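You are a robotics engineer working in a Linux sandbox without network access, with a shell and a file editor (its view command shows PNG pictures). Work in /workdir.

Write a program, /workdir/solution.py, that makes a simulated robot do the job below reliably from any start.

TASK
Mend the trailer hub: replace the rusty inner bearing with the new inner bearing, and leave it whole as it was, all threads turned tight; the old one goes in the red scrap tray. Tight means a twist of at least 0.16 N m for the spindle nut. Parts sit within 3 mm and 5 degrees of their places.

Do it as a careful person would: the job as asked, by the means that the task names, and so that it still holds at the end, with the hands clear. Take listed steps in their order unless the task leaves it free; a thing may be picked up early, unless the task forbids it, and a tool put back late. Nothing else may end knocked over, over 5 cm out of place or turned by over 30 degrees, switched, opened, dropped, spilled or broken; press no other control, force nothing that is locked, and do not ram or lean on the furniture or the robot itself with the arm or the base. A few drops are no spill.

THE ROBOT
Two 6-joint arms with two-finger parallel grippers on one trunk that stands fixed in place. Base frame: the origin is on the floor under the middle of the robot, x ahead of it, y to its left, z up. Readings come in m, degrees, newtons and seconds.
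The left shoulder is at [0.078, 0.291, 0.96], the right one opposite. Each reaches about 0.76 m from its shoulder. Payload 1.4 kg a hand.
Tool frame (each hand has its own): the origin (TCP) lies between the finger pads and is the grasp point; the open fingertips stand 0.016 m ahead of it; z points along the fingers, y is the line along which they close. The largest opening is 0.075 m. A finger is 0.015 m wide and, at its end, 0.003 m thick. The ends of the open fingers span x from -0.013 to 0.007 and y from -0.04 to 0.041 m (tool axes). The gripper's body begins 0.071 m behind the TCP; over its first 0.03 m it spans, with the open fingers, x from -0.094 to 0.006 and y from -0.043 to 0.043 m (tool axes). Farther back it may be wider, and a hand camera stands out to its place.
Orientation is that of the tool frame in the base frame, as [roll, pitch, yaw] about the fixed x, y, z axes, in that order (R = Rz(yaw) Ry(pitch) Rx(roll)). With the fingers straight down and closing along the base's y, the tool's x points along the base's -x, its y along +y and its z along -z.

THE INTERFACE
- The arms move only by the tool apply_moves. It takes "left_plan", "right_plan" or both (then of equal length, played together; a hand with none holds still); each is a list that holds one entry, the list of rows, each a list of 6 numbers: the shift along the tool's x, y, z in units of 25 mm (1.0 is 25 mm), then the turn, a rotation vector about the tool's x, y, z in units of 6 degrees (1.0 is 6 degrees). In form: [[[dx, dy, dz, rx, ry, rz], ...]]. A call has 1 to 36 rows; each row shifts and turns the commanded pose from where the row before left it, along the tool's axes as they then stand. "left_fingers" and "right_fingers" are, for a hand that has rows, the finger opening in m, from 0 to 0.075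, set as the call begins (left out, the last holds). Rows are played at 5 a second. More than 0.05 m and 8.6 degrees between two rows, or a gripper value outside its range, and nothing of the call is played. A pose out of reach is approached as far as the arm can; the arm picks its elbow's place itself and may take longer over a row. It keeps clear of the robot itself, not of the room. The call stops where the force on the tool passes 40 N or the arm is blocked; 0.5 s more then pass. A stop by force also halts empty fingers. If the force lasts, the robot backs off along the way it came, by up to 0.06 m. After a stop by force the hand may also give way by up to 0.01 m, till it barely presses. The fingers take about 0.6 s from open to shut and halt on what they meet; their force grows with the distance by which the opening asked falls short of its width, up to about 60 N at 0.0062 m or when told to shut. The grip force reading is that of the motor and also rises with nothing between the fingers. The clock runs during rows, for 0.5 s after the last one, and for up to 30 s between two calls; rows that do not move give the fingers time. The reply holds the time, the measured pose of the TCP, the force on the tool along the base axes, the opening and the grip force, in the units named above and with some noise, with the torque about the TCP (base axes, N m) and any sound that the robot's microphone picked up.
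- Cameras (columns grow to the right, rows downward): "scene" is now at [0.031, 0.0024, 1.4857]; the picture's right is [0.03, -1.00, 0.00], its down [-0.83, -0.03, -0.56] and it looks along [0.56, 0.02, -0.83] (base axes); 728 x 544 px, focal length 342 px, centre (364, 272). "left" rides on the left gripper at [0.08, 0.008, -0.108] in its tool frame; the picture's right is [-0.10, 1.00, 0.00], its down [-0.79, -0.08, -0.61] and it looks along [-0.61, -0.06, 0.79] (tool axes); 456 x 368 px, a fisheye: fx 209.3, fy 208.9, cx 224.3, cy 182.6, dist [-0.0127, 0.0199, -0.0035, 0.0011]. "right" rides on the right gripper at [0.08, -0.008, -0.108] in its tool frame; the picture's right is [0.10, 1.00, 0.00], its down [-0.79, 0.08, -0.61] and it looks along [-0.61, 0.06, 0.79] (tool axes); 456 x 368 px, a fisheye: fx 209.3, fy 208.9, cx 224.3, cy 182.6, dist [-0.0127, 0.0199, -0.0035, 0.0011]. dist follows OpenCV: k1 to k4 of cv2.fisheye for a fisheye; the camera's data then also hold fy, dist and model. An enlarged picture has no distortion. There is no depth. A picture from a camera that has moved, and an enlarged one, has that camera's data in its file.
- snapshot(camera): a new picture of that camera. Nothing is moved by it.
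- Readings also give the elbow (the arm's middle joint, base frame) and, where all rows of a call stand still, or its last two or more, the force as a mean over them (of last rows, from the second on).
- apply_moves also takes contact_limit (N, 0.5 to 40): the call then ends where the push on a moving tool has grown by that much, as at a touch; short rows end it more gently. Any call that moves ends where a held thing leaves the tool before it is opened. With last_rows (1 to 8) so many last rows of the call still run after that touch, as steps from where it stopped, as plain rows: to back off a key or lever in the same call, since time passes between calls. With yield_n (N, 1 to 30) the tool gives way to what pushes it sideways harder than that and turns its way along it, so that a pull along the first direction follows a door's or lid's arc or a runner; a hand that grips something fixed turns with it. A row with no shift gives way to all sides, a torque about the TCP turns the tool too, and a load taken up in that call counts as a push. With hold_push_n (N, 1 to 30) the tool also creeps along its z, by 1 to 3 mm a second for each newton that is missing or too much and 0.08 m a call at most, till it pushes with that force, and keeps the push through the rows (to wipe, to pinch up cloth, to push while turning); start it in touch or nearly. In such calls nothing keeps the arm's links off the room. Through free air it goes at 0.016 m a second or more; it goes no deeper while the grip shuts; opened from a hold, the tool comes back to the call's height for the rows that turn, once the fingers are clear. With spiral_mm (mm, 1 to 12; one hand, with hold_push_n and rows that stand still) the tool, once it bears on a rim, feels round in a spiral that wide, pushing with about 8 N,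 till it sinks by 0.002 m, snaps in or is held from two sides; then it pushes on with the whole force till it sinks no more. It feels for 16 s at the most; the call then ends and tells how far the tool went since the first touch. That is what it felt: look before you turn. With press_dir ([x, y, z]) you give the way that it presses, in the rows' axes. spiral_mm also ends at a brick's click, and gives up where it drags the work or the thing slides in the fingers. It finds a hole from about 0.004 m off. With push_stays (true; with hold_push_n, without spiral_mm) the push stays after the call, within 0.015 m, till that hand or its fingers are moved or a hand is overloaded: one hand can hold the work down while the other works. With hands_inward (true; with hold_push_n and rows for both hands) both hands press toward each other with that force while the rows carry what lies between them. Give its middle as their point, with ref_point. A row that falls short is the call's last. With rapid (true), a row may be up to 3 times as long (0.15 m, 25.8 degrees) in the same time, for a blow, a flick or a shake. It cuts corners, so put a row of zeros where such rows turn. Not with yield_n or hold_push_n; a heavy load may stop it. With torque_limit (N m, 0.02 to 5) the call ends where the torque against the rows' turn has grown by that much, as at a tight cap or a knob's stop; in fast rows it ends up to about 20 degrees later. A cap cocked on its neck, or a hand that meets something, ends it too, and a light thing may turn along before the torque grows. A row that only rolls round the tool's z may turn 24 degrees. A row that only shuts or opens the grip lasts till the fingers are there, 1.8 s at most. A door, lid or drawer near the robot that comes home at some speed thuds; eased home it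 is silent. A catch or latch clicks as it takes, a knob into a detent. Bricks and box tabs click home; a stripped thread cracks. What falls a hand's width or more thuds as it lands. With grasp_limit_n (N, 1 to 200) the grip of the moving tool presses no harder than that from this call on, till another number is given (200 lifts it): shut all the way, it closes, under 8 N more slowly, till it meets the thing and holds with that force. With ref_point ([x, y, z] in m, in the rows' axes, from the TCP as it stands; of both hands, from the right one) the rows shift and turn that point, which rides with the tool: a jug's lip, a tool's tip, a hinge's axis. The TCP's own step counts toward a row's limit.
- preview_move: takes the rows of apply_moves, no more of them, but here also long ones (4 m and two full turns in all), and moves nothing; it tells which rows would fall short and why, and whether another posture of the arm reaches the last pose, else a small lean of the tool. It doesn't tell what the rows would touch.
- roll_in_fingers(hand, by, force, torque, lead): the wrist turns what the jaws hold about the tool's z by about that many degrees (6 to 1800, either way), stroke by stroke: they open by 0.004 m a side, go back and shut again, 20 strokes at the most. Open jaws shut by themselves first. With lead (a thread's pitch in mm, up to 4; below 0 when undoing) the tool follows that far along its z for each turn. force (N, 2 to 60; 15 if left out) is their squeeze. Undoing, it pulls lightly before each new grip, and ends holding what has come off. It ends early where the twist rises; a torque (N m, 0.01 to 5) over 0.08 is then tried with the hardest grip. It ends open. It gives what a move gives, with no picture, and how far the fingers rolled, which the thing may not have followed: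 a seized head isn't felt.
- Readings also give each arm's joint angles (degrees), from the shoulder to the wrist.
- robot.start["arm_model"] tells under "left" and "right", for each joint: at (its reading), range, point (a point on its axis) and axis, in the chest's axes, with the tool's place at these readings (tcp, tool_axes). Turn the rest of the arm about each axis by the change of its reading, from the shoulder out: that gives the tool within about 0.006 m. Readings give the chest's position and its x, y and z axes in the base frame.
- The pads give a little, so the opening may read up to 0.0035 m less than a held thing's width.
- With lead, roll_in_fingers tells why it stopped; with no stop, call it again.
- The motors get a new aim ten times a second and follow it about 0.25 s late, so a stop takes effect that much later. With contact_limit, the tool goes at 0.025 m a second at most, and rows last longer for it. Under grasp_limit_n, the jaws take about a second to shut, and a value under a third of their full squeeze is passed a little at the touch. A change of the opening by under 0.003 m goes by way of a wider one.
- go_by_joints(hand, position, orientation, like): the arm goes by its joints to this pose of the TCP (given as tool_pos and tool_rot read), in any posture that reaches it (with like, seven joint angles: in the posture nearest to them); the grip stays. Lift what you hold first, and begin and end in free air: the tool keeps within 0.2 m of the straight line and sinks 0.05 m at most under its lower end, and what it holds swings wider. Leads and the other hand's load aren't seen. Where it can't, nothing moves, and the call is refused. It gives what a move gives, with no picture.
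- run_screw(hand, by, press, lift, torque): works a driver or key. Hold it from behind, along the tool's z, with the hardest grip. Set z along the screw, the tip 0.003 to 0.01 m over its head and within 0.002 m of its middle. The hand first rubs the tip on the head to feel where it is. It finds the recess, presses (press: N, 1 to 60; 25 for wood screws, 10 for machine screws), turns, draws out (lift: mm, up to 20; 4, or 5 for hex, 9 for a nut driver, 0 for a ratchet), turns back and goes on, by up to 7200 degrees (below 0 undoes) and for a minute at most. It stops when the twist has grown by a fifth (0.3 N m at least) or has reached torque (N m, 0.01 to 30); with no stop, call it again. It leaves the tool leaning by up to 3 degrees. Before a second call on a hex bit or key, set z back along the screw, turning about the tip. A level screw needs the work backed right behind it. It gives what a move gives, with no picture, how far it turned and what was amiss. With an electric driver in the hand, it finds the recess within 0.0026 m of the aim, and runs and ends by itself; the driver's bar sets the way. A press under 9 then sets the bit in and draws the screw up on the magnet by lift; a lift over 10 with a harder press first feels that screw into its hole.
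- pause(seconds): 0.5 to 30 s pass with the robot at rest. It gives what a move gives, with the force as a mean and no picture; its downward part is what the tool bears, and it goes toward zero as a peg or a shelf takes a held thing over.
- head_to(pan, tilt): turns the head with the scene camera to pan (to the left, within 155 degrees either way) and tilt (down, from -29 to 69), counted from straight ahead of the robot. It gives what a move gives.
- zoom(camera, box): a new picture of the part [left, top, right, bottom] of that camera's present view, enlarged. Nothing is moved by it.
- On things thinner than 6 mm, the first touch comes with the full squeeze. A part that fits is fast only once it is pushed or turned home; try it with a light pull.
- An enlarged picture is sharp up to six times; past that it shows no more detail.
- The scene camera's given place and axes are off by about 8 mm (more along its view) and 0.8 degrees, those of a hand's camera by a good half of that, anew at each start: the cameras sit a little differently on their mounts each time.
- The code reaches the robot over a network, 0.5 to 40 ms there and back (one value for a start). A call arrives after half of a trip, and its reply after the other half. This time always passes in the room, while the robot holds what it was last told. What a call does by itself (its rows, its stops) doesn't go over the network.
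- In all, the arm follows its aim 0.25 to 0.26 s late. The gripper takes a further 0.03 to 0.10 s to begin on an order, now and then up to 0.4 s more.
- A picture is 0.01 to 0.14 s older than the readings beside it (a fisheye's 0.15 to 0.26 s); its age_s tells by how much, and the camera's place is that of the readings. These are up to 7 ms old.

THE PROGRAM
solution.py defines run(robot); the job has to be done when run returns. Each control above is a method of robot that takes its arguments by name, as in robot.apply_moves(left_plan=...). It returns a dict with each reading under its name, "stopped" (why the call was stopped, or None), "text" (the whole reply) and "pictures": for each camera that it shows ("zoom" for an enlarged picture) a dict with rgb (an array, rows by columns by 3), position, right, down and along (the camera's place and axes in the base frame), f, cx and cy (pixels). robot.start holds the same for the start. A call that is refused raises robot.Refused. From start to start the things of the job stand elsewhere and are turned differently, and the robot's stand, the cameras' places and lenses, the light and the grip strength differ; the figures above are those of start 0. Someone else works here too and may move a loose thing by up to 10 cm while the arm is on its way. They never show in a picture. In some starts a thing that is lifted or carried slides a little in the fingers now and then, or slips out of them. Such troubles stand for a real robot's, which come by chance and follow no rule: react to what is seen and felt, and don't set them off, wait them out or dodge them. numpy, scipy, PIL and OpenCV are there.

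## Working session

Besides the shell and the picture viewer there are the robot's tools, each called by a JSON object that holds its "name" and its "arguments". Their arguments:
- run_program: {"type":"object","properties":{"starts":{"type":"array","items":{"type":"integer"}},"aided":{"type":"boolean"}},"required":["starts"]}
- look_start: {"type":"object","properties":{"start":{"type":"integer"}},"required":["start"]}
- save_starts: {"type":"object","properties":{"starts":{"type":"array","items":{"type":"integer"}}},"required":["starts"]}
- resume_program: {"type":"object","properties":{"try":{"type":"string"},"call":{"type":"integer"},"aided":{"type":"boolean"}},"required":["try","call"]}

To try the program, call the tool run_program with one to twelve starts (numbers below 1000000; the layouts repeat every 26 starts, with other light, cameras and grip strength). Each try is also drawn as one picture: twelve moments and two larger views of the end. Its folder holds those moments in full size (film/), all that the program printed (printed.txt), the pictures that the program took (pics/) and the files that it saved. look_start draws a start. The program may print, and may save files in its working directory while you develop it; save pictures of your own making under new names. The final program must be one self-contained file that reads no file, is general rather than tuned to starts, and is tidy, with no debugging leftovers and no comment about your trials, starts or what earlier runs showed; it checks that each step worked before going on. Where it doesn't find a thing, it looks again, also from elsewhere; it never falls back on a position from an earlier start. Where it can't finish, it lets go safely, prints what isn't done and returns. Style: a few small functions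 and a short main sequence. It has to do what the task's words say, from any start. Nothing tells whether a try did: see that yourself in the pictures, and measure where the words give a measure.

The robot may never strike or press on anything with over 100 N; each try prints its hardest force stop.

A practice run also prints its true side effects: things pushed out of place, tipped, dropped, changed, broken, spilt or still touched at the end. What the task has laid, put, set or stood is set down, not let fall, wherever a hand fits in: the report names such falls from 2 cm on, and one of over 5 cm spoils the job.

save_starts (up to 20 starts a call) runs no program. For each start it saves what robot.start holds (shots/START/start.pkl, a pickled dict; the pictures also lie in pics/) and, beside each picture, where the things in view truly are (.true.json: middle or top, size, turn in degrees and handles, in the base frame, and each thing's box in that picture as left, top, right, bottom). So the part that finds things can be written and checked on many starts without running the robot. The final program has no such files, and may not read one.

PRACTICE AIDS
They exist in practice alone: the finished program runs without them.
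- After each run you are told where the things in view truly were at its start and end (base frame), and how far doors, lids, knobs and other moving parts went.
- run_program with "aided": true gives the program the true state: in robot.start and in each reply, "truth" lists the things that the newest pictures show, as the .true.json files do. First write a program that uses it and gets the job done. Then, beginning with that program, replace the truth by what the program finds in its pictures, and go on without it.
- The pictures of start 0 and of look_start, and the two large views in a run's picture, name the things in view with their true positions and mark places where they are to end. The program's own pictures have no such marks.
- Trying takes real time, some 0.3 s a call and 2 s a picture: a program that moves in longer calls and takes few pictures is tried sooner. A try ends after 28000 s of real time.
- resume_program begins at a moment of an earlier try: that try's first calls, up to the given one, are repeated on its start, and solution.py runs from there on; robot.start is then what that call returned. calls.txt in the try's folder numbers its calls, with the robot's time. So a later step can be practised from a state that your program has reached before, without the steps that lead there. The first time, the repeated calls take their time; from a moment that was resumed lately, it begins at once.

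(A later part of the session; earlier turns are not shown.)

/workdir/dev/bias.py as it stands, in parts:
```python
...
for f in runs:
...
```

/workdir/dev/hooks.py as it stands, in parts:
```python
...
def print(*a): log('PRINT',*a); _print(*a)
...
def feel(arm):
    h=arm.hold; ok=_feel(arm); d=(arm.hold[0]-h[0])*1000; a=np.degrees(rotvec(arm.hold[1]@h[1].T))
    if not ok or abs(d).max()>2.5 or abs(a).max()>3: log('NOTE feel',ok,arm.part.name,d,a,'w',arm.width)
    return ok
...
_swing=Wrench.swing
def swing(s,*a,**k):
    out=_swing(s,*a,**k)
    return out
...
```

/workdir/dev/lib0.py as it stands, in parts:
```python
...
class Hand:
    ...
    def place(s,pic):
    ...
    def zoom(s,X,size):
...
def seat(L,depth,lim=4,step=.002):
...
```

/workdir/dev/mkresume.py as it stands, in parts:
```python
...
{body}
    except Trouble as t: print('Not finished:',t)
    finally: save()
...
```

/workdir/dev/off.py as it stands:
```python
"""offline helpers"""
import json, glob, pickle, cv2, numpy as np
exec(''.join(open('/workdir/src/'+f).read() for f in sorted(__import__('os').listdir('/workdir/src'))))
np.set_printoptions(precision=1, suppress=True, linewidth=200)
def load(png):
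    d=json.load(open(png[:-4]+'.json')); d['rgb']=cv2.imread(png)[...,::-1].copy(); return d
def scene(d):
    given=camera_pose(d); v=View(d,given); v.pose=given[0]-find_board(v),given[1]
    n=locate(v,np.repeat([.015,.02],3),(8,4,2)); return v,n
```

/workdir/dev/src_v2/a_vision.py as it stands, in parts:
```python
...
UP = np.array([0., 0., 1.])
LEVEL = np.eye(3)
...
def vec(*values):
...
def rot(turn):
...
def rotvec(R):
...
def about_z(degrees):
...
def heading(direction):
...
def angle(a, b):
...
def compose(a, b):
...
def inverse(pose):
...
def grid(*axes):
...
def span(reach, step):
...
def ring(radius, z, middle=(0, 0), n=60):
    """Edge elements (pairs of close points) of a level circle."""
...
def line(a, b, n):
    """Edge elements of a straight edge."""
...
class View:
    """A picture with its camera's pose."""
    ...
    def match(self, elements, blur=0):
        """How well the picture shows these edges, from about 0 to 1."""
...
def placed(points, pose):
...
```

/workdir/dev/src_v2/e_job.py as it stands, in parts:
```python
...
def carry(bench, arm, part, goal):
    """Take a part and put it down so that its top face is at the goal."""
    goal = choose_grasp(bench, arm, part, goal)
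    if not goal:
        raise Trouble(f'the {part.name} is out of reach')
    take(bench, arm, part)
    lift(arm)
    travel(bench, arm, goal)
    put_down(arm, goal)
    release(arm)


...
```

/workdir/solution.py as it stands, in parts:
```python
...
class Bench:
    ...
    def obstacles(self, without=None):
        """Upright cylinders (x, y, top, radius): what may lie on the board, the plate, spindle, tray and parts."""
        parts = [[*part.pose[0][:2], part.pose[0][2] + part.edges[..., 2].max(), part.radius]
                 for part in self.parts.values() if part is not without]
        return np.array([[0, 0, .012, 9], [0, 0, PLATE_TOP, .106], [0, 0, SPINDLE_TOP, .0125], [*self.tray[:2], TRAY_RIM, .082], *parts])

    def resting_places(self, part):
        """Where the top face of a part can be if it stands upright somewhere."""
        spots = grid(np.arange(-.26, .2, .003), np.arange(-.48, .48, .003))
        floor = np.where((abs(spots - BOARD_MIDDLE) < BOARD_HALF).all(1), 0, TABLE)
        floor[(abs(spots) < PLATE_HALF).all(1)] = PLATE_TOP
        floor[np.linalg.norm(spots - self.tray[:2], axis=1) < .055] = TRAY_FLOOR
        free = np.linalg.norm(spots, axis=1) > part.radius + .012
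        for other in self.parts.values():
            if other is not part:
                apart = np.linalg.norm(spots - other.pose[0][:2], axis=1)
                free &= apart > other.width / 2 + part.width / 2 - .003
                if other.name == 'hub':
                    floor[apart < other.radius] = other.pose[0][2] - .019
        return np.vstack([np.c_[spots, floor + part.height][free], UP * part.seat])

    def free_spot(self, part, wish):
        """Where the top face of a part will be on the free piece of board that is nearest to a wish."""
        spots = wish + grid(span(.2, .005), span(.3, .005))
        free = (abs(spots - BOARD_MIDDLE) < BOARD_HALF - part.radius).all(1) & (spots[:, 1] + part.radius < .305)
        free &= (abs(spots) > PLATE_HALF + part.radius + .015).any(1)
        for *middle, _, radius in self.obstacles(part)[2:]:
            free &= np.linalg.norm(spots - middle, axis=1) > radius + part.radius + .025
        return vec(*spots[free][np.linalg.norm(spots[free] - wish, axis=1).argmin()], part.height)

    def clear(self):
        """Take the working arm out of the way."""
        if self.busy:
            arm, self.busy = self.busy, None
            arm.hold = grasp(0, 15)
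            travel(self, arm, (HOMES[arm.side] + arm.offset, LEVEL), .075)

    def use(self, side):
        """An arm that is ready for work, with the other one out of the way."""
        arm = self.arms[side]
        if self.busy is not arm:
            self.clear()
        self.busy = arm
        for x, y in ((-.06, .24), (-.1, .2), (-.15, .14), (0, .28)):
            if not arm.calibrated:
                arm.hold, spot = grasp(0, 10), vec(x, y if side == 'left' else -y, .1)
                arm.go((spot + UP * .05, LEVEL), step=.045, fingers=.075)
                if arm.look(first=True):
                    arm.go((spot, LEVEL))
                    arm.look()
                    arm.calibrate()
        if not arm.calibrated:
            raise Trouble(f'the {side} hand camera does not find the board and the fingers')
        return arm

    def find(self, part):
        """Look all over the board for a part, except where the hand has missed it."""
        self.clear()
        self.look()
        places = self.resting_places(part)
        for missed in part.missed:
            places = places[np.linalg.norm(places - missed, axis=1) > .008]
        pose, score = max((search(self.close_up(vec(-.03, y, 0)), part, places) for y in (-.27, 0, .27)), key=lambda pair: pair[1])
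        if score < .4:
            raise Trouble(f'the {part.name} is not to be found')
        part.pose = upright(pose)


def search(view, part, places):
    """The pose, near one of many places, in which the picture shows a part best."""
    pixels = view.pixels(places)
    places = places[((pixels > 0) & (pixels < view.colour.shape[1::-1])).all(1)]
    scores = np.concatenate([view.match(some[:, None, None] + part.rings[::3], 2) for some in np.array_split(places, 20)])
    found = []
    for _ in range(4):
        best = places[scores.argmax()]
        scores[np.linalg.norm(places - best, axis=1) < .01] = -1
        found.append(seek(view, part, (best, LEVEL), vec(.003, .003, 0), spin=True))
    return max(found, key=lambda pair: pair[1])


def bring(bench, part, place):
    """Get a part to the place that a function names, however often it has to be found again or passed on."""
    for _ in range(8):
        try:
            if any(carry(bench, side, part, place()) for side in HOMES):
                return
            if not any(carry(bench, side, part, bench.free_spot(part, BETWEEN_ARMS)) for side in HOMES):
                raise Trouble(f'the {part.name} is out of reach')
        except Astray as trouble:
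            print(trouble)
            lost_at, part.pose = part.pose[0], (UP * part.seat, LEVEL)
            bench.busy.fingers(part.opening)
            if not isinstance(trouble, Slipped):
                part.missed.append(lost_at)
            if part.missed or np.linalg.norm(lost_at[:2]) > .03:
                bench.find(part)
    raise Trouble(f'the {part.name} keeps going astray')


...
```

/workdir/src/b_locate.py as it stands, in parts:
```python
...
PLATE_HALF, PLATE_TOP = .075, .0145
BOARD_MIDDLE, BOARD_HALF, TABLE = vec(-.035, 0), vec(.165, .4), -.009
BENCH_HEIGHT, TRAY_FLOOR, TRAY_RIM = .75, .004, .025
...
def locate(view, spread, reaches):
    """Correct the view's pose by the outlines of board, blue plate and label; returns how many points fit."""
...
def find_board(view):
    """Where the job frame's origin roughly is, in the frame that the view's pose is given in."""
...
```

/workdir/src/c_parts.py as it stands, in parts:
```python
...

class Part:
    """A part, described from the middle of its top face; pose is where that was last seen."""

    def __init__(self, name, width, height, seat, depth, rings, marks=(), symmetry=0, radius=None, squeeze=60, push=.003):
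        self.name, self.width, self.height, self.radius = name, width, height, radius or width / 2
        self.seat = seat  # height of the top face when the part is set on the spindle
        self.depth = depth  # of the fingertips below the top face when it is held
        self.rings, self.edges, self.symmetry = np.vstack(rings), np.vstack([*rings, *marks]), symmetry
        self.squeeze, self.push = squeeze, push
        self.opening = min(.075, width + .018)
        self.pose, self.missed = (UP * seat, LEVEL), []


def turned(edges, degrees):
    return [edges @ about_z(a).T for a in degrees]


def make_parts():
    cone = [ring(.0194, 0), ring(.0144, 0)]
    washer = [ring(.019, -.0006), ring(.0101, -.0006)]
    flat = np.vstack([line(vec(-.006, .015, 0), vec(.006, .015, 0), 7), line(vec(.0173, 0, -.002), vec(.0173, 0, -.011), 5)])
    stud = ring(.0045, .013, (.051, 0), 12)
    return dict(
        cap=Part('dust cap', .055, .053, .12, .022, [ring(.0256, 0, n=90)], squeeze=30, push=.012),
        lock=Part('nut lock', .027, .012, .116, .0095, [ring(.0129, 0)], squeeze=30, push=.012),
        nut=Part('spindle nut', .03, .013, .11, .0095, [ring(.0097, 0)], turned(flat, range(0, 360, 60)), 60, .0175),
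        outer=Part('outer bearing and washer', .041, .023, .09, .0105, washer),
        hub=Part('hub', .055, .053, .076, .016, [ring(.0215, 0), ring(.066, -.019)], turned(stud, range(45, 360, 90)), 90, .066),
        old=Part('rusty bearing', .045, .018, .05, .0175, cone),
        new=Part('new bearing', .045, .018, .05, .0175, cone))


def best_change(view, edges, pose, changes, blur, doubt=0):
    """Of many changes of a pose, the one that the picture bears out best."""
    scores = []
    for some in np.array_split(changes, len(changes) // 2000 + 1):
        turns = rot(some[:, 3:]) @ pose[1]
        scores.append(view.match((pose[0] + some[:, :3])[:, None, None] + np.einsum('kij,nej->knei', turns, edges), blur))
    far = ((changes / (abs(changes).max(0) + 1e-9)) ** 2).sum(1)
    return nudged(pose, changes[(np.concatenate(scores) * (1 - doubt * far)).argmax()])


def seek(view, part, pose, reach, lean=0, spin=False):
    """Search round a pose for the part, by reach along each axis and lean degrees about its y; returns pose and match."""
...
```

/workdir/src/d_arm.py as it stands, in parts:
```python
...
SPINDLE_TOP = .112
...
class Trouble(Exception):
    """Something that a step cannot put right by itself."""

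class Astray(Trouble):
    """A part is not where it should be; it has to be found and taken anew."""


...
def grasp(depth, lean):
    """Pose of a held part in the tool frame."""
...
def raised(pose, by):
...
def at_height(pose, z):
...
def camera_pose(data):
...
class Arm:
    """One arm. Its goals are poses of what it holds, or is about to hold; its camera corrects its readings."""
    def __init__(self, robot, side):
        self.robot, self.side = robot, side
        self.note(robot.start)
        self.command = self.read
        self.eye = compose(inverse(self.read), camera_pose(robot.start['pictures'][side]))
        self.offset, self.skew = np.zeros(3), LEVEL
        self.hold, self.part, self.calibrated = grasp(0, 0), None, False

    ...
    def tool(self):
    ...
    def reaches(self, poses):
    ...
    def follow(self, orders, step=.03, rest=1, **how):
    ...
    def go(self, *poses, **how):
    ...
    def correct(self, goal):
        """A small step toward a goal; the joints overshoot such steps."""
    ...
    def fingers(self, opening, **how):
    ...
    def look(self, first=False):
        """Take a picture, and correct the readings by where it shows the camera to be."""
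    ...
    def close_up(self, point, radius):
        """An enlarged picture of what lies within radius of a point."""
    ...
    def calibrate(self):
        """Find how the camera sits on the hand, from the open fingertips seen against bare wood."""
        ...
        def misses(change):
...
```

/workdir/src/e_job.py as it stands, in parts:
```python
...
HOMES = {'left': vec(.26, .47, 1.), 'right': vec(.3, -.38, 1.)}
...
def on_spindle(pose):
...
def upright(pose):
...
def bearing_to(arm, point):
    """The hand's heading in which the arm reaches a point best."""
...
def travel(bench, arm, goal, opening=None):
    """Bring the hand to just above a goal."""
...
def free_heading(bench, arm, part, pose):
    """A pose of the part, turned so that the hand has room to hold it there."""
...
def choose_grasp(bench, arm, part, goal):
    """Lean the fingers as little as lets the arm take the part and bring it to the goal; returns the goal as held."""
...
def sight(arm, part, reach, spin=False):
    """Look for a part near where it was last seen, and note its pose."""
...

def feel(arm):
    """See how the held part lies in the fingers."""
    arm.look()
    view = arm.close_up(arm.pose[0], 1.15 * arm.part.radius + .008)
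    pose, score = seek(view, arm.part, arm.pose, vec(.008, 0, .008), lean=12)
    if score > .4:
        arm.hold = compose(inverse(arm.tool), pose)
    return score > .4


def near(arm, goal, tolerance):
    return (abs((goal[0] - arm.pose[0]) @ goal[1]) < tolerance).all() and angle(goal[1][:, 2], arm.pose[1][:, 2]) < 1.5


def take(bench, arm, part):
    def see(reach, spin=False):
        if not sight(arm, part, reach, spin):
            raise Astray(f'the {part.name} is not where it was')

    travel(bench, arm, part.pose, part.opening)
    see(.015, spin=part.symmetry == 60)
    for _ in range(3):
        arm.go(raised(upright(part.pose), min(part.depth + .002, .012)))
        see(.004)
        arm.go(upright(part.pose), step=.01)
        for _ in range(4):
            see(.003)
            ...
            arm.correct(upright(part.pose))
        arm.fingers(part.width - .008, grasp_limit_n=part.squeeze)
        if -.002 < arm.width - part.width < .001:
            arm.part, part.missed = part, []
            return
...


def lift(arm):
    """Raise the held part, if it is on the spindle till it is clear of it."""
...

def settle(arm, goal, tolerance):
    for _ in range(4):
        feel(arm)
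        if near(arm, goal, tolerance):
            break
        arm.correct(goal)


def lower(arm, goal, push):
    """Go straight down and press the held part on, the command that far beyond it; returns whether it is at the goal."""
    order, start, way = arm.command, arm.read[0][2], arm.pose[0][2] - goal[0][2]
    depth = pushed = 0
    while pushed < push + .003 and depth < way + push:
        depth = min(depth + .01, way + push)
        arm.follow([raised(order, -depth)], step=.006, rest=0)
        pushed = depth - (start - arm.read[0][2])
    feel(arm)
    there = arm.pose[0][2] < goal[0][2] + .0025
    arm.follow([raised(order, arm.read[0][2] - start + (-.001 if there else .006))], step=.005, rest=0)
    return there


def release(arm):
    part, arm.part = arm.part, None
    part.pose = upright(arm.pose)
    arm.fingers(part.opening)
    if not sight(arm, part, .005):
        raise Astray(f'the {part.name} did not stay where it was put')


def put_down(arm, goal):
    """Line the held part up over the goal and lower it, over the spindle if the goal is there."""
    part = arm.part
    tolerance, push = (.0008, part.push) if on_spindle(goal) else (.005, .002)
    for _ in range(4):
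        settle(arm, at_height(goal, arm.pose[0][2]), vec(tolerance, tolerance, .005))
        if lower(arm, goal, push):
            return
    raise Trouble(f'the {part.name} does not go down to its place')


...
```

```bash
cd /workdir && rm -rf dev/src_v2 && cp -r src dev/src_v2 && python3 - <<'EOF'
s=open('src/c_parts.py').read()
a=s.index('class Part:'); b=s.index('def best_change')
s=s[:a]+'''class Part:
    """A part, described from the middle of its top face; pose is where that was last seen."""

    def __init__(self, name, width, height, seat, depth, rings, marks=(), symmetry=0, posts=(), snaps=False):
        self.name, self.width, self.height, self.snaps = name, width, height, snaps
        self.seat = seat  # height of the top face when the part is set on the spindle
        self.depth = depth  # of the fingertips below the top face when it is held
        self.rings, self.edges, self.symmetry = np.vstack(rings), np.vstack([*rings, *marks]), symmetry
        self.posts = np.array([[0, 0, 0, width / 2], *posts])  # upright cylinders (x, y, top, radius) that it fills
        self.radius = self.posts[:, 3].max()
        self.opening = min(.075, width + .018)
        self.pose, self.missed = (UP * seat, LEVEL), []


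def turned(edges, degrees):
    return [edges @ about_z(a).T for a in degrees]


def near_arc(radius, z):
    edges = ring(radius, z)
    return edges[edges[:, 0, 0] < -.57 * radius]


def make_parts():
    cone = [ring(.0195, 0), ring(.0145, 0), near_arc(.0222, -.0125)]
    corners = turned(line(vec(.0173, 0, -.002), vec(.0173, 0, -.011), 5), (120, 180, 240))
    feet = turned(line(vec(-.006, .015, -.013), vec(.006, .015, -.013), 5), (60, 120))
    studs = .036 * grid([-1, 1], [-1, 1])
    return dict(
        cap=Part('dust cap', .055, .053, .12, .022, [ring(.02585, 0, n=90)], snaps=True),
        lock=Part('nut lock', .027, .012, .116, .0095, [ring(.0131, 0), near_arc(.01346, -.012)], snaps=True),
        nut=Part('spindle nut', .03, .013, .11, .0095, [ring(.0099, 0), ring(.01525, 0)], corners + feet, 60, [[0, 0, 0, .0175]]),
        washer=Part('washer', .038, .004, .09, .003, [ring(.019, -.0006), ring(.0101, -.0006)]),
        outer=Part('outer bearing', .041, .019, .086, .0075, [ring(.0197, 0), ring(.0125, 0)]),
        hub=Part('hub', .055, .053, .076, .016, [ring(.0215, 0), ring(.066, -.019)], [ring(.0045, .013, at, 12) for at in studs], 90,
                 [[0, 0, -.019, .066], *([*at, .013, .005] for at in studs)]),
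        old=Part('rusty bearing', .045, .018, .05, .0175, cone),
        new=Part('new bearing', .045, .018, .05, .0175, cone))


'''+s[b:]
open('src/c_parts.py','w').write(s)

s=open('src/e_job.py').read()
a=s.index('def feel(arm'); b=s.index('def near(arm')
s=s[:a]+'''def feel(arm):
    """See how the held part lies in the fingers; False if it has tipped too far to be set right by the hand."""
    arm.look()
    view = arm.close_up(arm.pose[0], 1.15 * arm.part.radius + .008)
    pose, score = seek(view, arm.part, arm.pose, vec(.008, 0, .008), lean=20)
    position, axes = compose(inverse(arm.tool), pose) if score > .4 else arm.hold
    straight = angle(axes[:, 2], arm.taken[:, 2]) < 8
    arm.hold = position, axes if straight else arm.taken
    return straight


'''+s[b:]
s=s.replace("arm.fingers(part.width - .008, grasp_limit_n=part.squeeze)","arm.fingers(part.width - .008, grasp_limit_n=55)")
s=s.replace("arm.part, part.missed = part, []","arm.part, arm.taken, part.missed = part, arm.hold[1], []")
a=s.index('def settle(arm')
s=s[:a]+'''def settle(arm, goal, tolerance):
    """Line the held part up with a goal; returns whether it lies straight in the fingers."""
    for _ in range(5):
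        straight = feel(arm)
        if near(arm, goal, vec(tolerance, tolerance, .005)):
            break
        arm.correct(goal)
    return straight


def lower(arm, goal, slack):
    """Go straight down till the held part is at the goal or bears on something; returns whether it is within slack of it."""
    order, start, way = arm.command, arm.read[0][2], arm.pose[0][2] - goal[0][2]
    snaps, snapped = arm.part.snaps and on_spindle(goal), False
    depth, sunk, push = 0, 0, .003
    while depth < way + push and depth - sunk < push + .003 and not snapped:
        depth = min(depth + .006, way + push)
        arm.follow([raised(order, -depth)], rest=0)
        sunk, snapped = start - arm.read[0][2], 'snap' in str(arm.reply.get('heard'))
        if snaps and way - sunk < .004:
            push = .016
    feel(arm)
    there = snapped if snaps else arm.pose[0][2] < goal[0][2] + slack
    arm.follow([raised(order, (-.001 if there else .008) - sunk)], step=.005, rest=0)
    return there


def release(arm):
    part, arm.part = arm.part, None
    part.pose = upright(arm.pose)
    arm.fingers(part.opening)
    if not sight(arm, part, .005):
        raise Astray(f'the {part.name} did not stay where it was put')


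def put_down(bench, arm, goal):
    """Bring the held part to the goal and let go; False, still holding it, if it does not go there."""
    exact = on_spindle(goal)
    lift(arm)
    travel(bench, arm, goal)
    for _ in range(3 if exact else 1):
        if not settle(arm, at_height(goal, arm.pose[0][2]), .0007 if exact else .005) and exact:
            break
        if lower(arm, goal, .0025 if exact else .009):
            release(arm)
            return True
    if not exact:
        bench.unknown.append([*goal[0][:2], arm.pose[0][2] - arm.part.height, arm.part.radius])
    return False


def set_aside(bench, arm):
    for _ in range(3):
        spot = bench.free_spot(arm.part, arm.pose[0][:2] - vec(.1, 0))
        if put_down(bench, arm, free_heading(bench, arm, arm.part, (spot, LEVEL))):
            return
    raise Trouble(f'there is no room for the {arm.part.name}')


def carry(bench, side, part, goal):
    """Take a part and put it down so that its top face is at the goal; False if this arm cannot reach both."""
    arm = bench.use(side)
    goal = choose_grasp(bench, arm, part, (goal, LEVEL))
    if goal:
        take(bench, arm, part)
        if not put_down(bench, arm, goal):
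            set_aside(bench, arm)
            raise Again(f'the {part.name} did not go to its place')
    return bool(goal)


# ---------------------------------------------------------------- the nut

NUT_TIGHT = .104  # height of its top face


class Wrench:
    """The hand swinging round the spindle. How it misses its orders changes with its heading, and is measured first."""

    def __init__(self, bench, nut, way):
        arm = self.arm = bench.use('left')
        yaws = bearing_to(arm, nut.pose[0]) + way * np.linspace(-60, 60, 5)
        poses = [(UP * (SPINDLE_TOP + nut.depth + .003), about_z(yaw)) for yaw in yaws]
        for lean in range(22, 35, 3):
            arm.hold = grasp(nut.depth, lean)
            if arm.reaches(poses):
                break
        arm.hold, misses = grasp(nut.depth, lean + 3), []
        travel(bench, arm, poses[0], nut.opening)
        arm.look()
        for pose in poses:
            arm.go(pose)
            arm.look()
            misses.append([*arm.tool[0] - arm.command[0], *rotvec(arm.tool[1] @ arm.command[1].T)])
        self.miss, self.begin, self.end, self.yaw = np.polyfit(yaws, misses, 2), yaws[0], yaws[-1], yaws[-1]
        self.nut = nut
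        if not self.see_nut(yaws[2]):
            raise Trouble('the spindle nut is not on the spindle')
        first = self.begin + way * (way * (heading(nut.pose[1][:, 0]) - self.begin) % 60)
        self.swing(first, .02)
        self.swing(first)
        self.trail = arm.command[0] - arm.read[0]

    def order(self, yaw, rise):
        position, axes = compose((UP * (NUT_TIGHT + rise), about_z(yaw)), inverse(self.arm.hold))
        miss = np.polyval(self.miss, yaw)
        return position - miss[:3], rot(-miss[3:]) @ axes

    def swing(self, to, rise=0, **how):
        yaws = np.linspace(self.yaw, to, int(abs(to - self.yaw) / 7.6) + 2)[1:]
        stopped = self.arm.follow([self.order(yaw, rise) for yaw in yaws], step=.01, **how)
        self.yaw = to
        if stopped:
            self.yaw = min(yaws, key=lambda yaw: np.linalg.norm(rotvec(self.order(yaw, rise)[1].T @ self.arm.read[1])))
            self.arm.command = self.order(self.yaw, rise)[0], self.arm.read[1]
        return stopped

    def see_nut(self, yaw):
        self.swing(self.yaw, .022)
        self.swing(yaw, .022)
        self.nut.pose = self.nut.pose[0], about_z(yaw)
        return sight(self.arm, self.nut, .004, spin=True)

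    def grip(self):
        self.arm.fingers(.022, grasp_limit_n=25)
        if not .028 < self.arm.width < .036:
            raise Trouble('no grip on the spindle nut')

    def let_go(self):
        self.arm.fingers(self.nut.opening)

    def go_back(self):
        self.let_go()
        self.swing(self.begin)
        position, axes = self.arm.command
        self.arm.command = (position + self.arm.read[0] + self.trail) / 2, axes


def unscrew(bench, nut):
    """Turn the nut up its thread till it follows a light pull, and leave it lying there."""
    nut.pose = UP * NUT_TIGHT, LEVEL
    wrench = Wrench(bench, nut, 1)
    for stroke in range(20):
        wrench.grip()
        wrench.swing(wrench.end, .002)
        if stroke >= 11:
            height = wrench.arm.pose[0][2]
            wrench.swing(wrench.end, .009)
            free = wrench.arm.pose[0][2] - height > .004
            wrench.swing(wrench.end)
            if free:
                wrench.let_go()
                nut.pose = UP * nut.seat, about_z(wrench.end)
                return
        wrench.go_back()
    raise Trouble('the spindle nut does not come off')


def tighten(bench, nut):
    """Screw the nut down till it twice stops the hand at the same place, with about double the twist asked for."""
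    wrench = Wrench(bench, nut, -1)
    for _ in range(24):
        wrench.grip()
        stops = [np.inf]
        while wrench.swing(wrench.end, -.003, torque_limit=.3):
            stops.append(wrench.yaw)
            if stops[-2] - stops[-1] < 12:
                wrench.let_go()
                nut.pose = UP * NUT_TIGHT, LEVEL
                if not wrench.see_nut(wrench.end + 60) or nut.pose[0][2] > NUT_TIGHT + .003:
                    raise Trouble('the spindle nut jams before it is down')
                return
        wrench.go_back()
    raise Trouble('the spindle nut does not get tight')
'''
open('src/e_job.py','w').write(s)

s=open('src/d_arm.py').read()
s=s.replace('''class Astray(Trouble):
    """A part is not where it should be; it has to be found and taken anew."""
''','''class Again(Trouble):
    """A part has to be taken anew."""


class Astray(Again):
    """A part is not where it should be."""
''')
s=s.replace("self.hold, self.part, self.calibrated = grasp(0, 0), None, False","self.hold, self.taken, self.part, self.calibrated = grasp(0, 15), None, None, False")
open('src/d_arm.py','w').write(s)
EOF
cat > src/f_main.py <<'EOF'


# ---------------------------------------------------------------- the whole bench

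PARKING = dict(cap=vec(-.035, .275), lock=vec(-.13, .255), nut=vec(-.13, .18), washer=vec(-.135, .03), outer=vec(-.13, .105), hub=vec(0, .16))
BETWEEN_ARMS = vec(-.13, -.08)
HEAD_TURNS = ((10, 58), (-8, 52), (28, 62))


class Bench:
    """The board with all that is on it, as last seen, and the arms that work at it."""

    def __init__(self, robot):
        self.robot, self.parts, self.tray, self.unknown = robot, make_parts(), None, []
        self.arms, self.busy = {side: Arm(robot, side) for side in HOMES}, None

    def begin(self):
        for arm in self.arms.values():
            arm.go(at_height(arm.pose, max(.9, arm.pose[0][2])), (HOMES[arm.side], LEVEL), step=.045, fingers=.075)
        self.find_tray()
        for arm in self.arms.values():
            arm.offset = -self.origin
        self.find(self.parts['new'])

    def overviews(self):
        """Pictures of the board from the head, turned one way after another."""
        self.clear()
        for pan, tilt in HEAD_TURNS:
            self.robot.head_to(pan=pan, tilt=tilt)
            data = self.robot.snapshot(camera='scene')['pictures']['scene']
            given = camera_pose(data)
            view = View(data, given)
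            view.pose = given[0] - find_board(view), given[1]
            if locate(view, np.repeat([.015, .02], 3), (8, 4, 2)) >= 100:
                self.origin = compose(given, inverse(view.pose))[0]
                yield view

    def enlarged(self, view, point):
        limit = vec(*view.colour.shape[1::-1])
        middle = np.clip(view.pixels(point), limit / 8, limit * 7 / 8)
        box = [int(v) for v in (*(middle - limit / 8), *(middle + limit / 8))]
        return View(self.robot.zoom(camera='scene', box=box)['pictures']['zoom'], view.pose)

    def find_tray(self):
        for view in self.overviews():
            tray = find_tray(view)
            if tray is not None:
                self.tray = tray
                return tray
        raise Trouble('the board or the scrap tray is not to be seen')

    def find(self, part):
        """Look all over the board for a part, except where the hand has missed it."""
        places = self.resting_places(part)
        for missed in part.missed:
            places = places[np.linalg.norm(places - missed, axis=1) > .008]
        for view in self.overviews():
            pose, score = max((search(self.enlarged(view, vec(-.03, y, 0)), part, places) for y in (-.27, 0, .27)), key=lambda pair: pair[1])
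            if score > .4:
                part.pose = upright(pose)
                return
        raise Trouble(f'the {part.name} is not to be found')

    def obstacles(self, without=None):
        """Upright cylinders (x, y, top, radius): what may lie on the board, the plate, spindle, tray and parts."""
        parts = [np.c_[placed(part.posts[:, :3], part.pose), part.posts[:, 3]] for part in self.parts.values() if part is not without]
        return np.vstack([[0, 0, .012, 9], [0, 0, PLATE_TOP, .106], [0, 0, SPINDLE_TOP, .0125], [*self.tray[:2], TRAY_RIM, .082], *parts, *self.unknown])

    def resting_places(self, part):
        """Where the top face of a part can be if it stands upright somewhere."""
        spots = grid(np.arange(-.26, .2, .003), np.arange(-.48, .48, .003))
        floor = np.where((abs(spots - BOARD_MIDDLE) < BOARD_HALF).all(1), 0, TABLE)
        floor[(abs(spots) < PLATE_HALF).all(1)] = PLATE_TOP
        floor[np.linalg.norm(spots - self.tray[:2], axis=1) < .055] = TRAY_FLOOR
        free = np.linalg.norm(spots, axis=1) > part.radius + .012
        for other in self.parts.values():
            if other is not part:
                apart = np.linalg.norm(spots - other.pose[0][:2], axis=1)
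                free &= apart > other.width / 2 + part.width / 2 - .003
                if other.name == 'hub':
                    floor[apart < other.radius] = other.pose[0][2] - .019
        return np.vstack([np.c_[spots, floor + part.height][free], UP * part.seat])

    def free_spot(self, part, wish):
        """Where the top face of a part will be on the free piece of board that is nearest to a wish."""
        spots = wish + grid(span(.2, .005), span(.3, .005))
        free = (abs(spots - BOARD_MIDDLE) < BOARD_HALF - part.radius).all(1) & (spots[:, 1] + part.radius < .305)
        free &= (abs(spots) > PLATE_HALF + part.radius + .015).any(1)
        for *middle, _, radius in self.obstacles(part)[2:]:
            free &= np.linalg.norm(spots - middle, axis=1) > radius + part.radius + .025
        return vec(*spots[free][np.linalg.norm(spots[free] - wish, axis=1).argmin()], part.height)

    def clear(self):
        """Take the working arm out of the way."""
        if self.busy:
            arm, self.busy = self.busy, None
            arm.hold = grasp(0, 15)
            travel(self, arm, (HOMES[arm.side] + arm.offset, LEVEL), .075)

    def use(self, side):
        """An arm that is ready for work, with the other one out of the way."""
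        arm = self.arms[side]
        if self.busy is not arm:
            self.clear()
        self.busy = arm
        for x, y in ((-.06, .24), (-.1, .2), (-.15, .14), (0, .28)):
            if not arm.calibrated:
                arm.hold, spot = grasp(0, 10), vec(x, y if side == 'left' else -y, .1)
                arm.go((spot + UP * .05, LEVEL), step=.045, fingers=.075)
                if arm.look(first=True):
                    arm.go((spot, LEVEL))
                    arm.look()
                    arm.calibrate()
        if not arm.calibrated:
            raise Trouble(f'the {side} hand camera does not find the board and the fingers')
        return arm


def search(view, part, places):
    """The pose, near one of many places, in which the picture shows a part best."""
    pixels = view.pixels(places)
    places = places[((pixels > 0) & (pixels < view.colour.shape[1::-1])).all(1)]
    scores = np.concatenate([view.match(some[:, None, None] + part.rings[::3], 2) for some in np.array_split(places, 20)])
    found = []
    for _ in range(4):
        best = places[scores.argmax()]
        scores[np.linalg.norm(places - best, axis=1) < .01] = -1
        found.append(seek(view, part, (best, LEVEL), vec(.003, .003, 0), spin=True))
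    return max(found, key=lambda pair: pair[1])


def recover(bench, part, slipped):
    """Find a part that has gone astray; one that slipped over the spindle is first looked for on its seat."""
    lost_at, part.pose = part.pose[0], (UP * part.seat, LEVEL)
    bench.busy.fingers(part.opening)
    if not slipped:
        part.missed.append(lost_at)
    if not slipped or np.linalg.norm(lost_at[:2]) > .03:
        bench.find(part)


def bring(bench, part, place):
    """Get a part to the place that a function names, however often it has to be found again or passed on."""
    for _ in range(8):
        goal = place()
        try:
            if any(carry(bench, side, part, goal) for side in HOMES):
                return
            if not any(carry(bench, side, part, bench.free_spot(part, BETWEEN_ARMS)) for side in HOMES):
                raise Trouble(f'the {part.name} is out of reach')
        except Again as trouble:
            print(trouble)
            if isinstance(trouble, Astray):
                recover(bench, part, isinstance(trouble, Slipped))
    raise Trouble(f'the {part.name} keeps going astray')


def mend(bench):
    parts = bench.parts
    bench.begin()
    for name in PARKING:
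        if name == 'nut':
            unscrew(bench, parts[name])
        bring(bench, parts[name], lambda: bench.free_spot(parts[name], PARKING[name]))
    bring(bench, parts['old'], lambda: bench.find_tray() + UP * parts['old'].height)
    for name in ('new', *reversed(PARKING)):
        bring(bench, parts[name], lambda: UP * parts[name].seat)
        if name == 'nut':
            tighten(bench, parts[name])
    bench.clear()


def give_up(bench):
    """Set down what is held and take the hands away."""
    for step in (lambda: set_aside(bench, bench.busy), lambda: bench.busy.fingers(.075), bench.clear):
        try:
            if bench.busy and (bench.busy.part or step == bench.clear):
                step()
        except Trouble as trouble:
            print(trouble)


def run(robot):
    bench = Bench(robot)
    try:
        mend(bench)
    except Trouble as trouble:
        print('Not finished:', trouble)
        give_up(bench)
EOF
python3 - <<'EOF'
s=open('/workdir/dev/hooks.py').read()
s=s.replace("if not ok or abs(d).max()>2.5","if not ok or abs(d).max()>2.5")
s=s.replace("def swing(s,*a,**k):","def swing(s,*a,**k):")
open('/workdir/dev/hooks.py','w').write(s)
EOF
cat > /tmp/exp_tail.py <<'EOF'

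def mend(bench):
    parts = bench.parts
    bench.begin()
    for name in list(PARKING)[:5]:
        if name == 'nut':
            unscrew(bench, parts[name])
        bring(bench, parts[name], lambda: bench.free_spot(parts[name], PARKING[name]))
    for name in ('outer','washer'):
        bring(bench, parts[name], lambda: UP * parts[name].seat)
    bench.clear()
EOF
dev/mk.sh /tmp/exp_tail.py
```

```text
1138 solution.py
```

{"name": "run_program", "arguments": {"starts": [63,54], "aided": true}}

```text
start 63: the program ran to its end; ended at 40 s after 61 calls; force stops 1, the hardest at 40 N; side effects: none; picture: runs/029_start63/film.png
truly, at the start (base frame, m): new inner bearing middle [0.579, -0.043, 0.758], turned -5.0 degrees; four stud aluminum hub middle [0.54, 0.165, 0.805], turned -90.0 degrees; tall dust cap middle [0.54, 0.165, 0.843], turned -90.0 degrees; scrap top [0.435, -0.125, 0.753], turned -90.0 degrees; red scrap tray middle [0.435, -0.125, 0.761], turned -90.0 degrees; hub job board middle [0.505, 0.165, 0.748], turned -90.0 degrees; spindle stand middle [0.54, 0.165, 0.805], turned -90.0 degrees
truly, at the end (base frame, m): new inner bearing middle [0.579, -0.043, 0.758], turned -5.0 degrees; four stud aluminum hub middle [0.539, 0.165, 0.805], turned -88.0 degrees; small outer bearing middle [0.54, 0.165, 0.825], turned -87.0 degrees; gold thrust washer middle [0.54, 0.164, 0.837], turned -86.0 degrees; spindle nut middle [0.54, 0.165, 0.846], turned -90.0 degrees; red nut lock middle [0.54, 0.165, 0.859], turned -90.0 degrees; tall dust cap middle [0.495, 0.325, 0.776], turned 110.0 degrees; scrap top [0.435, -0.125, 0.753], turned -90.0 degrees; red scrap tray middle [0.435, -0.125, 0.761], turned -90.0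 degrees
Not finished: left arm: stopped in row 3 (left hand): the force on the tool passed its limit at 40 N (the readings are from after the stop); the commanded pose is now the measured one

start 54: the program ran to its end; ended at 149 s after 196 calls; force stops 0; side effects: hb cap on the floor; picture: runs/029_start54/film.png
truly, at the start (base frame, m): new inner bearing middle [0.512, -0.042, 0.758], turned -12.0 degrees; four stud aluminum hub middle [0.44, 0.115, 0.805], turned -90.0 degrees; tall dust cap middle [0.44, 0.115, 0.843], turned -90.0 degrees; scrap top [0.335, -0.175, 0.753], turned -90.0 degrees; red scrap tray middle [0.335, -0.175, 0.761], turned -90.0 degrees; hub job board middle [0.405, 0.115, 0.748], turned -90.0 degrees; spindle stand middle [0.44, 0.115, 0.805], turned -90.0 degrees
truly, at the end (base frame, m): new inner bearing middle [0.512, -0.042, 0.758], turned -12.0 degrees; four stud aluminum hub middle [0.439, 0.115, 0.805], turned -90.0 degrees; small outer bearing middle [0.44, 0.115, 0.825], turned -90.0 degrees; gold thrust washer middle [0.441, 0.115, 0.837], turned -71.0 degrees; spindle nut middle [0.44, 0.115, 0.846], turned -90.0 degrees; red nut lock middle [0.44, 0.115, 0.859], turned -89.0 degrees; scrap top [0.335, -0.175, 0.753], turned -90.0 degrees; red scrap tray middle [0.335, -0.175, 0.761], turned -90.0 degrees
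the nut lock is not where it was
the nut lock is not where it was
the nut lock is not where it was
the nut lock is not where it was
the nut lock is not where it was
the nut lock is not where it was
the nut lock is not where it was
the nut lock is not where it was
Not finished: the nut lock is not to be found
```

```bash
cd /workdir
for s in 63 54; do echo "-- $s"; awk '/CARRY dust/{f=1} f' runs/029_start$s/log.txt | head -34 | cut -c1-125 | sed -n '7,34p'; done
```

```text
-- 63
  16.8  see dust 0.70 [-0.1 -0.1 119.9] y-16 t[0.1 0. ] | err [-0.1 -0.1 -0.1] y-90 t0 | look [0.3 -0.1 0.5] [-0. -0. -0.1]
  18.4 #30 l 1r [-0.1 -0.1 119.7] y-16 t[0. 0.3] lag [0.3 -0.2 -0.7] F [-3.2 0.4 -0.2] Tz -0.01 w 0.054 52.3 {'grasp_limit_n'
  19.9  HEARD pop
  19.9 #31 l 5r [-1. -0.2 130.7] y-16 t[0.4 -0.3] lag [-0.7 -0.4 -1.7] F [0.3 0.4 -1.5] Tz 0.0 w 0.054 52.2 
  21.2 #32 l 4r [-0.3 1.3 173.2] y-16 t[0. -0.1] lag [-1. 1. -3.5] F [1.4 -0.8 -1. ] Tz -0.01 w 0.054 52.2 
  21.2  see dust 0.76 [-0.6 1.6 172.5] y-16 t[0. -0.3] | err [0.4 -0.4 -0.5] y-90 t0 | look [-0.7 0.5 -0.8] [0. 0. 0.1]
  24.5 #35 l 13r [-35.3 274.4 78.6] y19 t[-0.4 0.1] lag [-1.3 0.3 0.1] F [-2.9 0.1 -0.9] Tz -0.01 w 0.054 52.6 
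  24.5  see dust 0.75 [-34.3 278.6 83.9] y20 t[-1.9 -1.6] | err [-2.3 -4.4 1.9] y-55 t3 | look [1.2 4.4 5. ] [1.6 -1.5 0.7]
  25.4 #38 l 1r [-34.7 276.2 81. ] y19 t[-0.7 -0.6] lag [-1.3 0.1 0.4] F [-2.8 -0.3 -0.9] Tz 0.02 w 0.054 52.9 
  25.4  see dust 0.76 [-34.8 276.7 80.9] y19 t[-1.1 -1.1] | err [-1.8 -4.3 1.9] y-56 t2 | look [-0.1 0.5 -0.2] [0.5 -0.4 0.2]
  26.3 #41 l 1r [-34.3 276.8 80.1] y19 t[-0.8 -0.6] lag [-0.6 1.2 0.9] F [-1.8 -0.3 -0.8] Tz 0.01 w 0.054 52.0 
  26.3  see dust 0.77 [-33.8 276. 79.4] y19 t[-0.6 -0.5] | err [-1.8 -4. 1.4] y-56 t1 | look [0.3 -0.8 -0.6] [-0.1 0.2 -0. ]
  27.2 #44 l 1r [-33.9 275.7 73.7] y19 t[-0.5 -0.4] lag [-0.7 0.9 1.2] F [0.6 0.8 0.2] Tz 0.0 w 0.054 52.1 
  27.9 #45 l 1r [-34.3 275.1 67.2] y19 t[-0.3 -0.4] lag [-1.1 0.3 0.8] F [-4.5 -1.2 -0.6] Tz -0.04 w 0.054 52.1 
  28.6 #46 l 1r [-34.2 275.8 62.1] y19 t[-0.5 -0.4] lag [-1. 1. 1.6] F [2.6 0.5 -1.7] Tz 0.05 w 0.054 51.9 
  29.3 #47 l 1r [-34.7 275.3 56.4] y19 t[-0.5 -0.4] lag [-1.5 0.5 1.9] F [0.4 0.5 0. ] Tz 0.0 w 0.054 52.3 
  30.0 #48 l 1r [-34.8 275.3 53.9] y19 t[-0.3 -0.4] lag [-1.6 0.5 4.9] F [-2.8 -0.7 7.2] Tz 0.01 w 0.054 51.6 
  30.0  see dust 0.81 [-34.4 275.4 54.6] y19 t[-0.3 -0.4] | err [-1.4 -3.6 1.6] y-56 t1 | look [0.5 0.1 0.6] [0.1 -0.2 0.1]
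  30.9 #51 l 1r [-34.1 274.8 55.4] y19 t[-0.4 -0.4] lag [-1.3 -0.1 2.7] F [-2. 0.2 2.8] Tz -0.01 w 0.054 52.3 
  31.9 #52 l 1r [-33.7 275.1 55.2] y19 t[-0.3 -0.5] lag [-0.9 0.2 2.5] F [-2.2 0.4 1. ] Tz 0.01 w 0.0729 0.1 
  31.9  see dust 0.86 [-33.8 275.1 54.5] y19 t[0.5 -0.3] | err [-0.8 -3.9 1.5] y-56 t0 | look [-0.3 -0.1 -0.7] [-0.1 0.2 0. ]
  31.9 === CARRY nut lock [0. 0. 116.] y-15 t[0. 0.] -> [-130. 255. 12.] y21 t[0. 0.] lean 17 previews 2 call 56
  35.1 #57 l 13r [-1. 38. 135.6] y-15 t[-0.2 -8.5] lag [-1.9 37.1 22. ] F [-4.5 11.5 26. ] Tz -0.05 w 0.0536 46.8 
  35.1  see nut l 0.48 [0.4 -0.6 115.7] y-15 t[-0.7 -0.8] | err [0.4 -0.6 -0.3] y-90 t0 | look [-0.2 2.6 -1.5] [-1.2 0.4 0. ]
  36.5  STOP stopped in row 3 (left hand): the force on the tool passed i
  36.5  ODD apply_moves {'stops so far': '1, the hardest at 40 N'}
  36.5 #60 l 3r [-3.7 44.1 133.2] y-16 t[1.4 -11.3] lag [0. 0. 0.] F [-1. 1.9 2.5] Tz -0.05 w 0.0536 47.5 
  36.5 PRINT Not finished: left arm: stopped in row 3 (left hand): the force on the tool passed its limit at 40 N (the readin
-- 54
  17.0  see dust 0.75 [0.1 -0.1 120. ] y-26 t[0.1 0. ] | err [0.1 -0.1 -0. ] y-90 t0 | look [-0. 0.1 -0.1] [0. -0. -0.]
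  17.9 #28 l 1r [-0.8 0. 117.7] y-26 t[0.2 0.1] lag [-1.4 -1.8 1.1] F [1.7 -0.6 -0.3] Tz 0.01 w 0.0751 0.1 
  17.9  see dust 0.75 [-0.2 0. 120.1] y-26 t[0.1 0. ] | err [-0.2 0. 0.1] y-90 t0 | look [0.1 0.3 -0.6] [0.1 -0.1 0.1]
  19.0 #31 l 1r [0.5 1. 118.6] y-26 t[-0.3 -0.3] lag [-0.4 -0.8 0.9] F [3.1 -1.3 0. ] Tz 0.01 w 0.0751 0.0 
  19.0  see dust 0.73 [0.1 -0. 119.8] y-26 t[0.1 0.1] | err [0.1 -0. -0.2] y-90 t0 | look [0.2 0.1 0.1] [-0.1 -0. -0. ]
  19.9 #34 l 1r [0.5 0.9 118.7] y-26 t[-0.2 -0.3] lag [-0.3 -0.4 0.2] F [0.4 0. -1.2] Tz 0.0 w 0.0751 0.1 
  19.9  see dust 0.73 [-0. -0. 120.] y-26 t[0.1 0. ] | err [-0. -0. -0.] y-90 t0 | look [0. 0.4 0.1] [-0. -0. 0.1]
  20.9 #37 l 1r [0.1 0.5 119.8] y-26 t[0. -0.2] lag [-0.4 -0.4 0.6] F [-1.3 0.5 -0.3] Tz -0.03 w 0.0751 0.1 
  22.4 #38 l 1r [-0.5 -0.1 119. ] y-26 t[0.1 -0. ] lag [-1. -1. -0.2] F [-1.4 1.3 0. ] Tz 0.01 w 0.054 58.2 {'grasp_limit_n':
  23.9  HEARD pop
  23.9 #39 l 5r [-0.3 0.6 129.1] y-26 t[0.3 -0.1] lag [-1.3 -0.4 -2.1] F [0.2 -0.8 -1.1] Tz 0.02 w 0.054 57.6 
  25.2 #40 l 4r [1.4 -0.4 174.1] y-26 t[-0.1 0. ] lag [0.1 -0.8 -3. ] F [-0.1 0.4 -2.3] Tz -0.03 w 0.054 58.3 
  25.2  see dust 0.69 [1.2 -1. 175. ] y-26 t[0. 0.] | err [-0.8 0. -0. ] y-90 t0 | look [-0.7 -0.1 0. ] [0.1 0.1 -0.1]
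  28.8 #43 l 14r [-36.2 276.9 74.5] y17 t[-0.2 0.3] lag [-1.1 1. -3.5] F [-1.2 0.3 0. ] Tz -0.02 w 0.054 57.4 
  28.8  see dust 0.76 [-35.4 284.1 79.3] y17 t[-0.8 -2. ] | err [-2.4 -2.9 1.3] y-47 t2 | look [0.7 7.4 4.8] [2.3 -0.4 0.3]
  29.8 #46 l 1r [-34. 279.5 77.4] y17 t[-0.5 -1.1] lag [0.1 1.9 -2.5] F [-2.6 -0.1 -0.5] Tz -0.04 w 0.054 57.9 
  29.8  see dust 0.77 [-33.4 279.7 77.4] y17 t[-0.4 -1.5] | err [-1.4 -3.3 1.4] y-47 t1 | look [0.6 0.3 -0. ] [0.3 0. 0.2]
  30.9 #49 l 1r [-34.7 276.3 77. ] y17 t[0. -0.5] lag [-0.2 1.3 -1.2] F [-3. 0.3 -0.9] Tz -0.07 w 0.054 57.9 
  30.9  see dust 0.76 [-34.4 275.8 76.1] y17 t[0.1 -0.6] | err [-1.4 -3.2 1.1] y-47 t1 | look [0.3 -0.5 -0.9] [0.1 0. 0.2]
  31.9 #52 l 1r [-34.5 275.7 70.8] y17 t[0.2 -0.6] lag [-0.3 1.1 -0.5] F [-0.7 0.7 0.1] Tz 0.02 w 0.054 57.7 
  32.6 #53 l 1r [-35.7 275.3 64.9] y17 t[0.2 -0.6] lag [-1.5 0.7 -0.4] F [0.2 0.7 1. ] Tz 0.03 w 0.054 58.0 
  33.3 #54 l 1r [-35.5 275.2 58.5] y17 t[0.2 -0.6] lag [-1.3 0.6 -0.8] F [-0.2 -0.2 0.3] Tz -0.01 w 0.054 57.6 
  34.1 #55 l 1r [-35.5 274.1 54. ] y17 t[0.2 -0.6] lag [-1.3 -0.5 0.7] F [0.4 1.8 4. ] Tz -0.01 w 0.054 58.2 
  34.8 #56 l 1r [-35.7 274. 53.5] y17 t[0.3 -0.6] lag [-1.5 -0.6 2.3] F [-1. 0.8 11.5] Tz -0.03 w 0.054 57.7 
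  34.8  see dust 0.80 [-35. 273.6 54.3] y17 t[0.2 -0.5] | err [-1. -3.4 1.3] y-47 t0 | look [0.7 -0.3 0.8] [-0. -0.2 -0. ]
  35.8 #59 l 1r [-34.8 273.6 54.8] y17 t[0.1 -0.6] lag [-1.3 -0.6 0.3] F [0.3 1.1 6.3] Tz -0.01 w 0.054 57.5 
  36.8 #60 l 1r [-34.9 273.5 53.8] y17 t[-0.2 -0.6] lag [-1.3 -0.7 -0.7] F [0.1 -0.1 0.2] Tz 0.0 w 0.0729 0.1 
  36.8  see dust 0.84 [-34.9 273.6 54.2] y17 t[0.4 -0.2] | err [-0.9 -3.4 1.2] y-47 t0 | look [-0.2 -0.4 -0.6] [-0.1 0.1 -0.1
```

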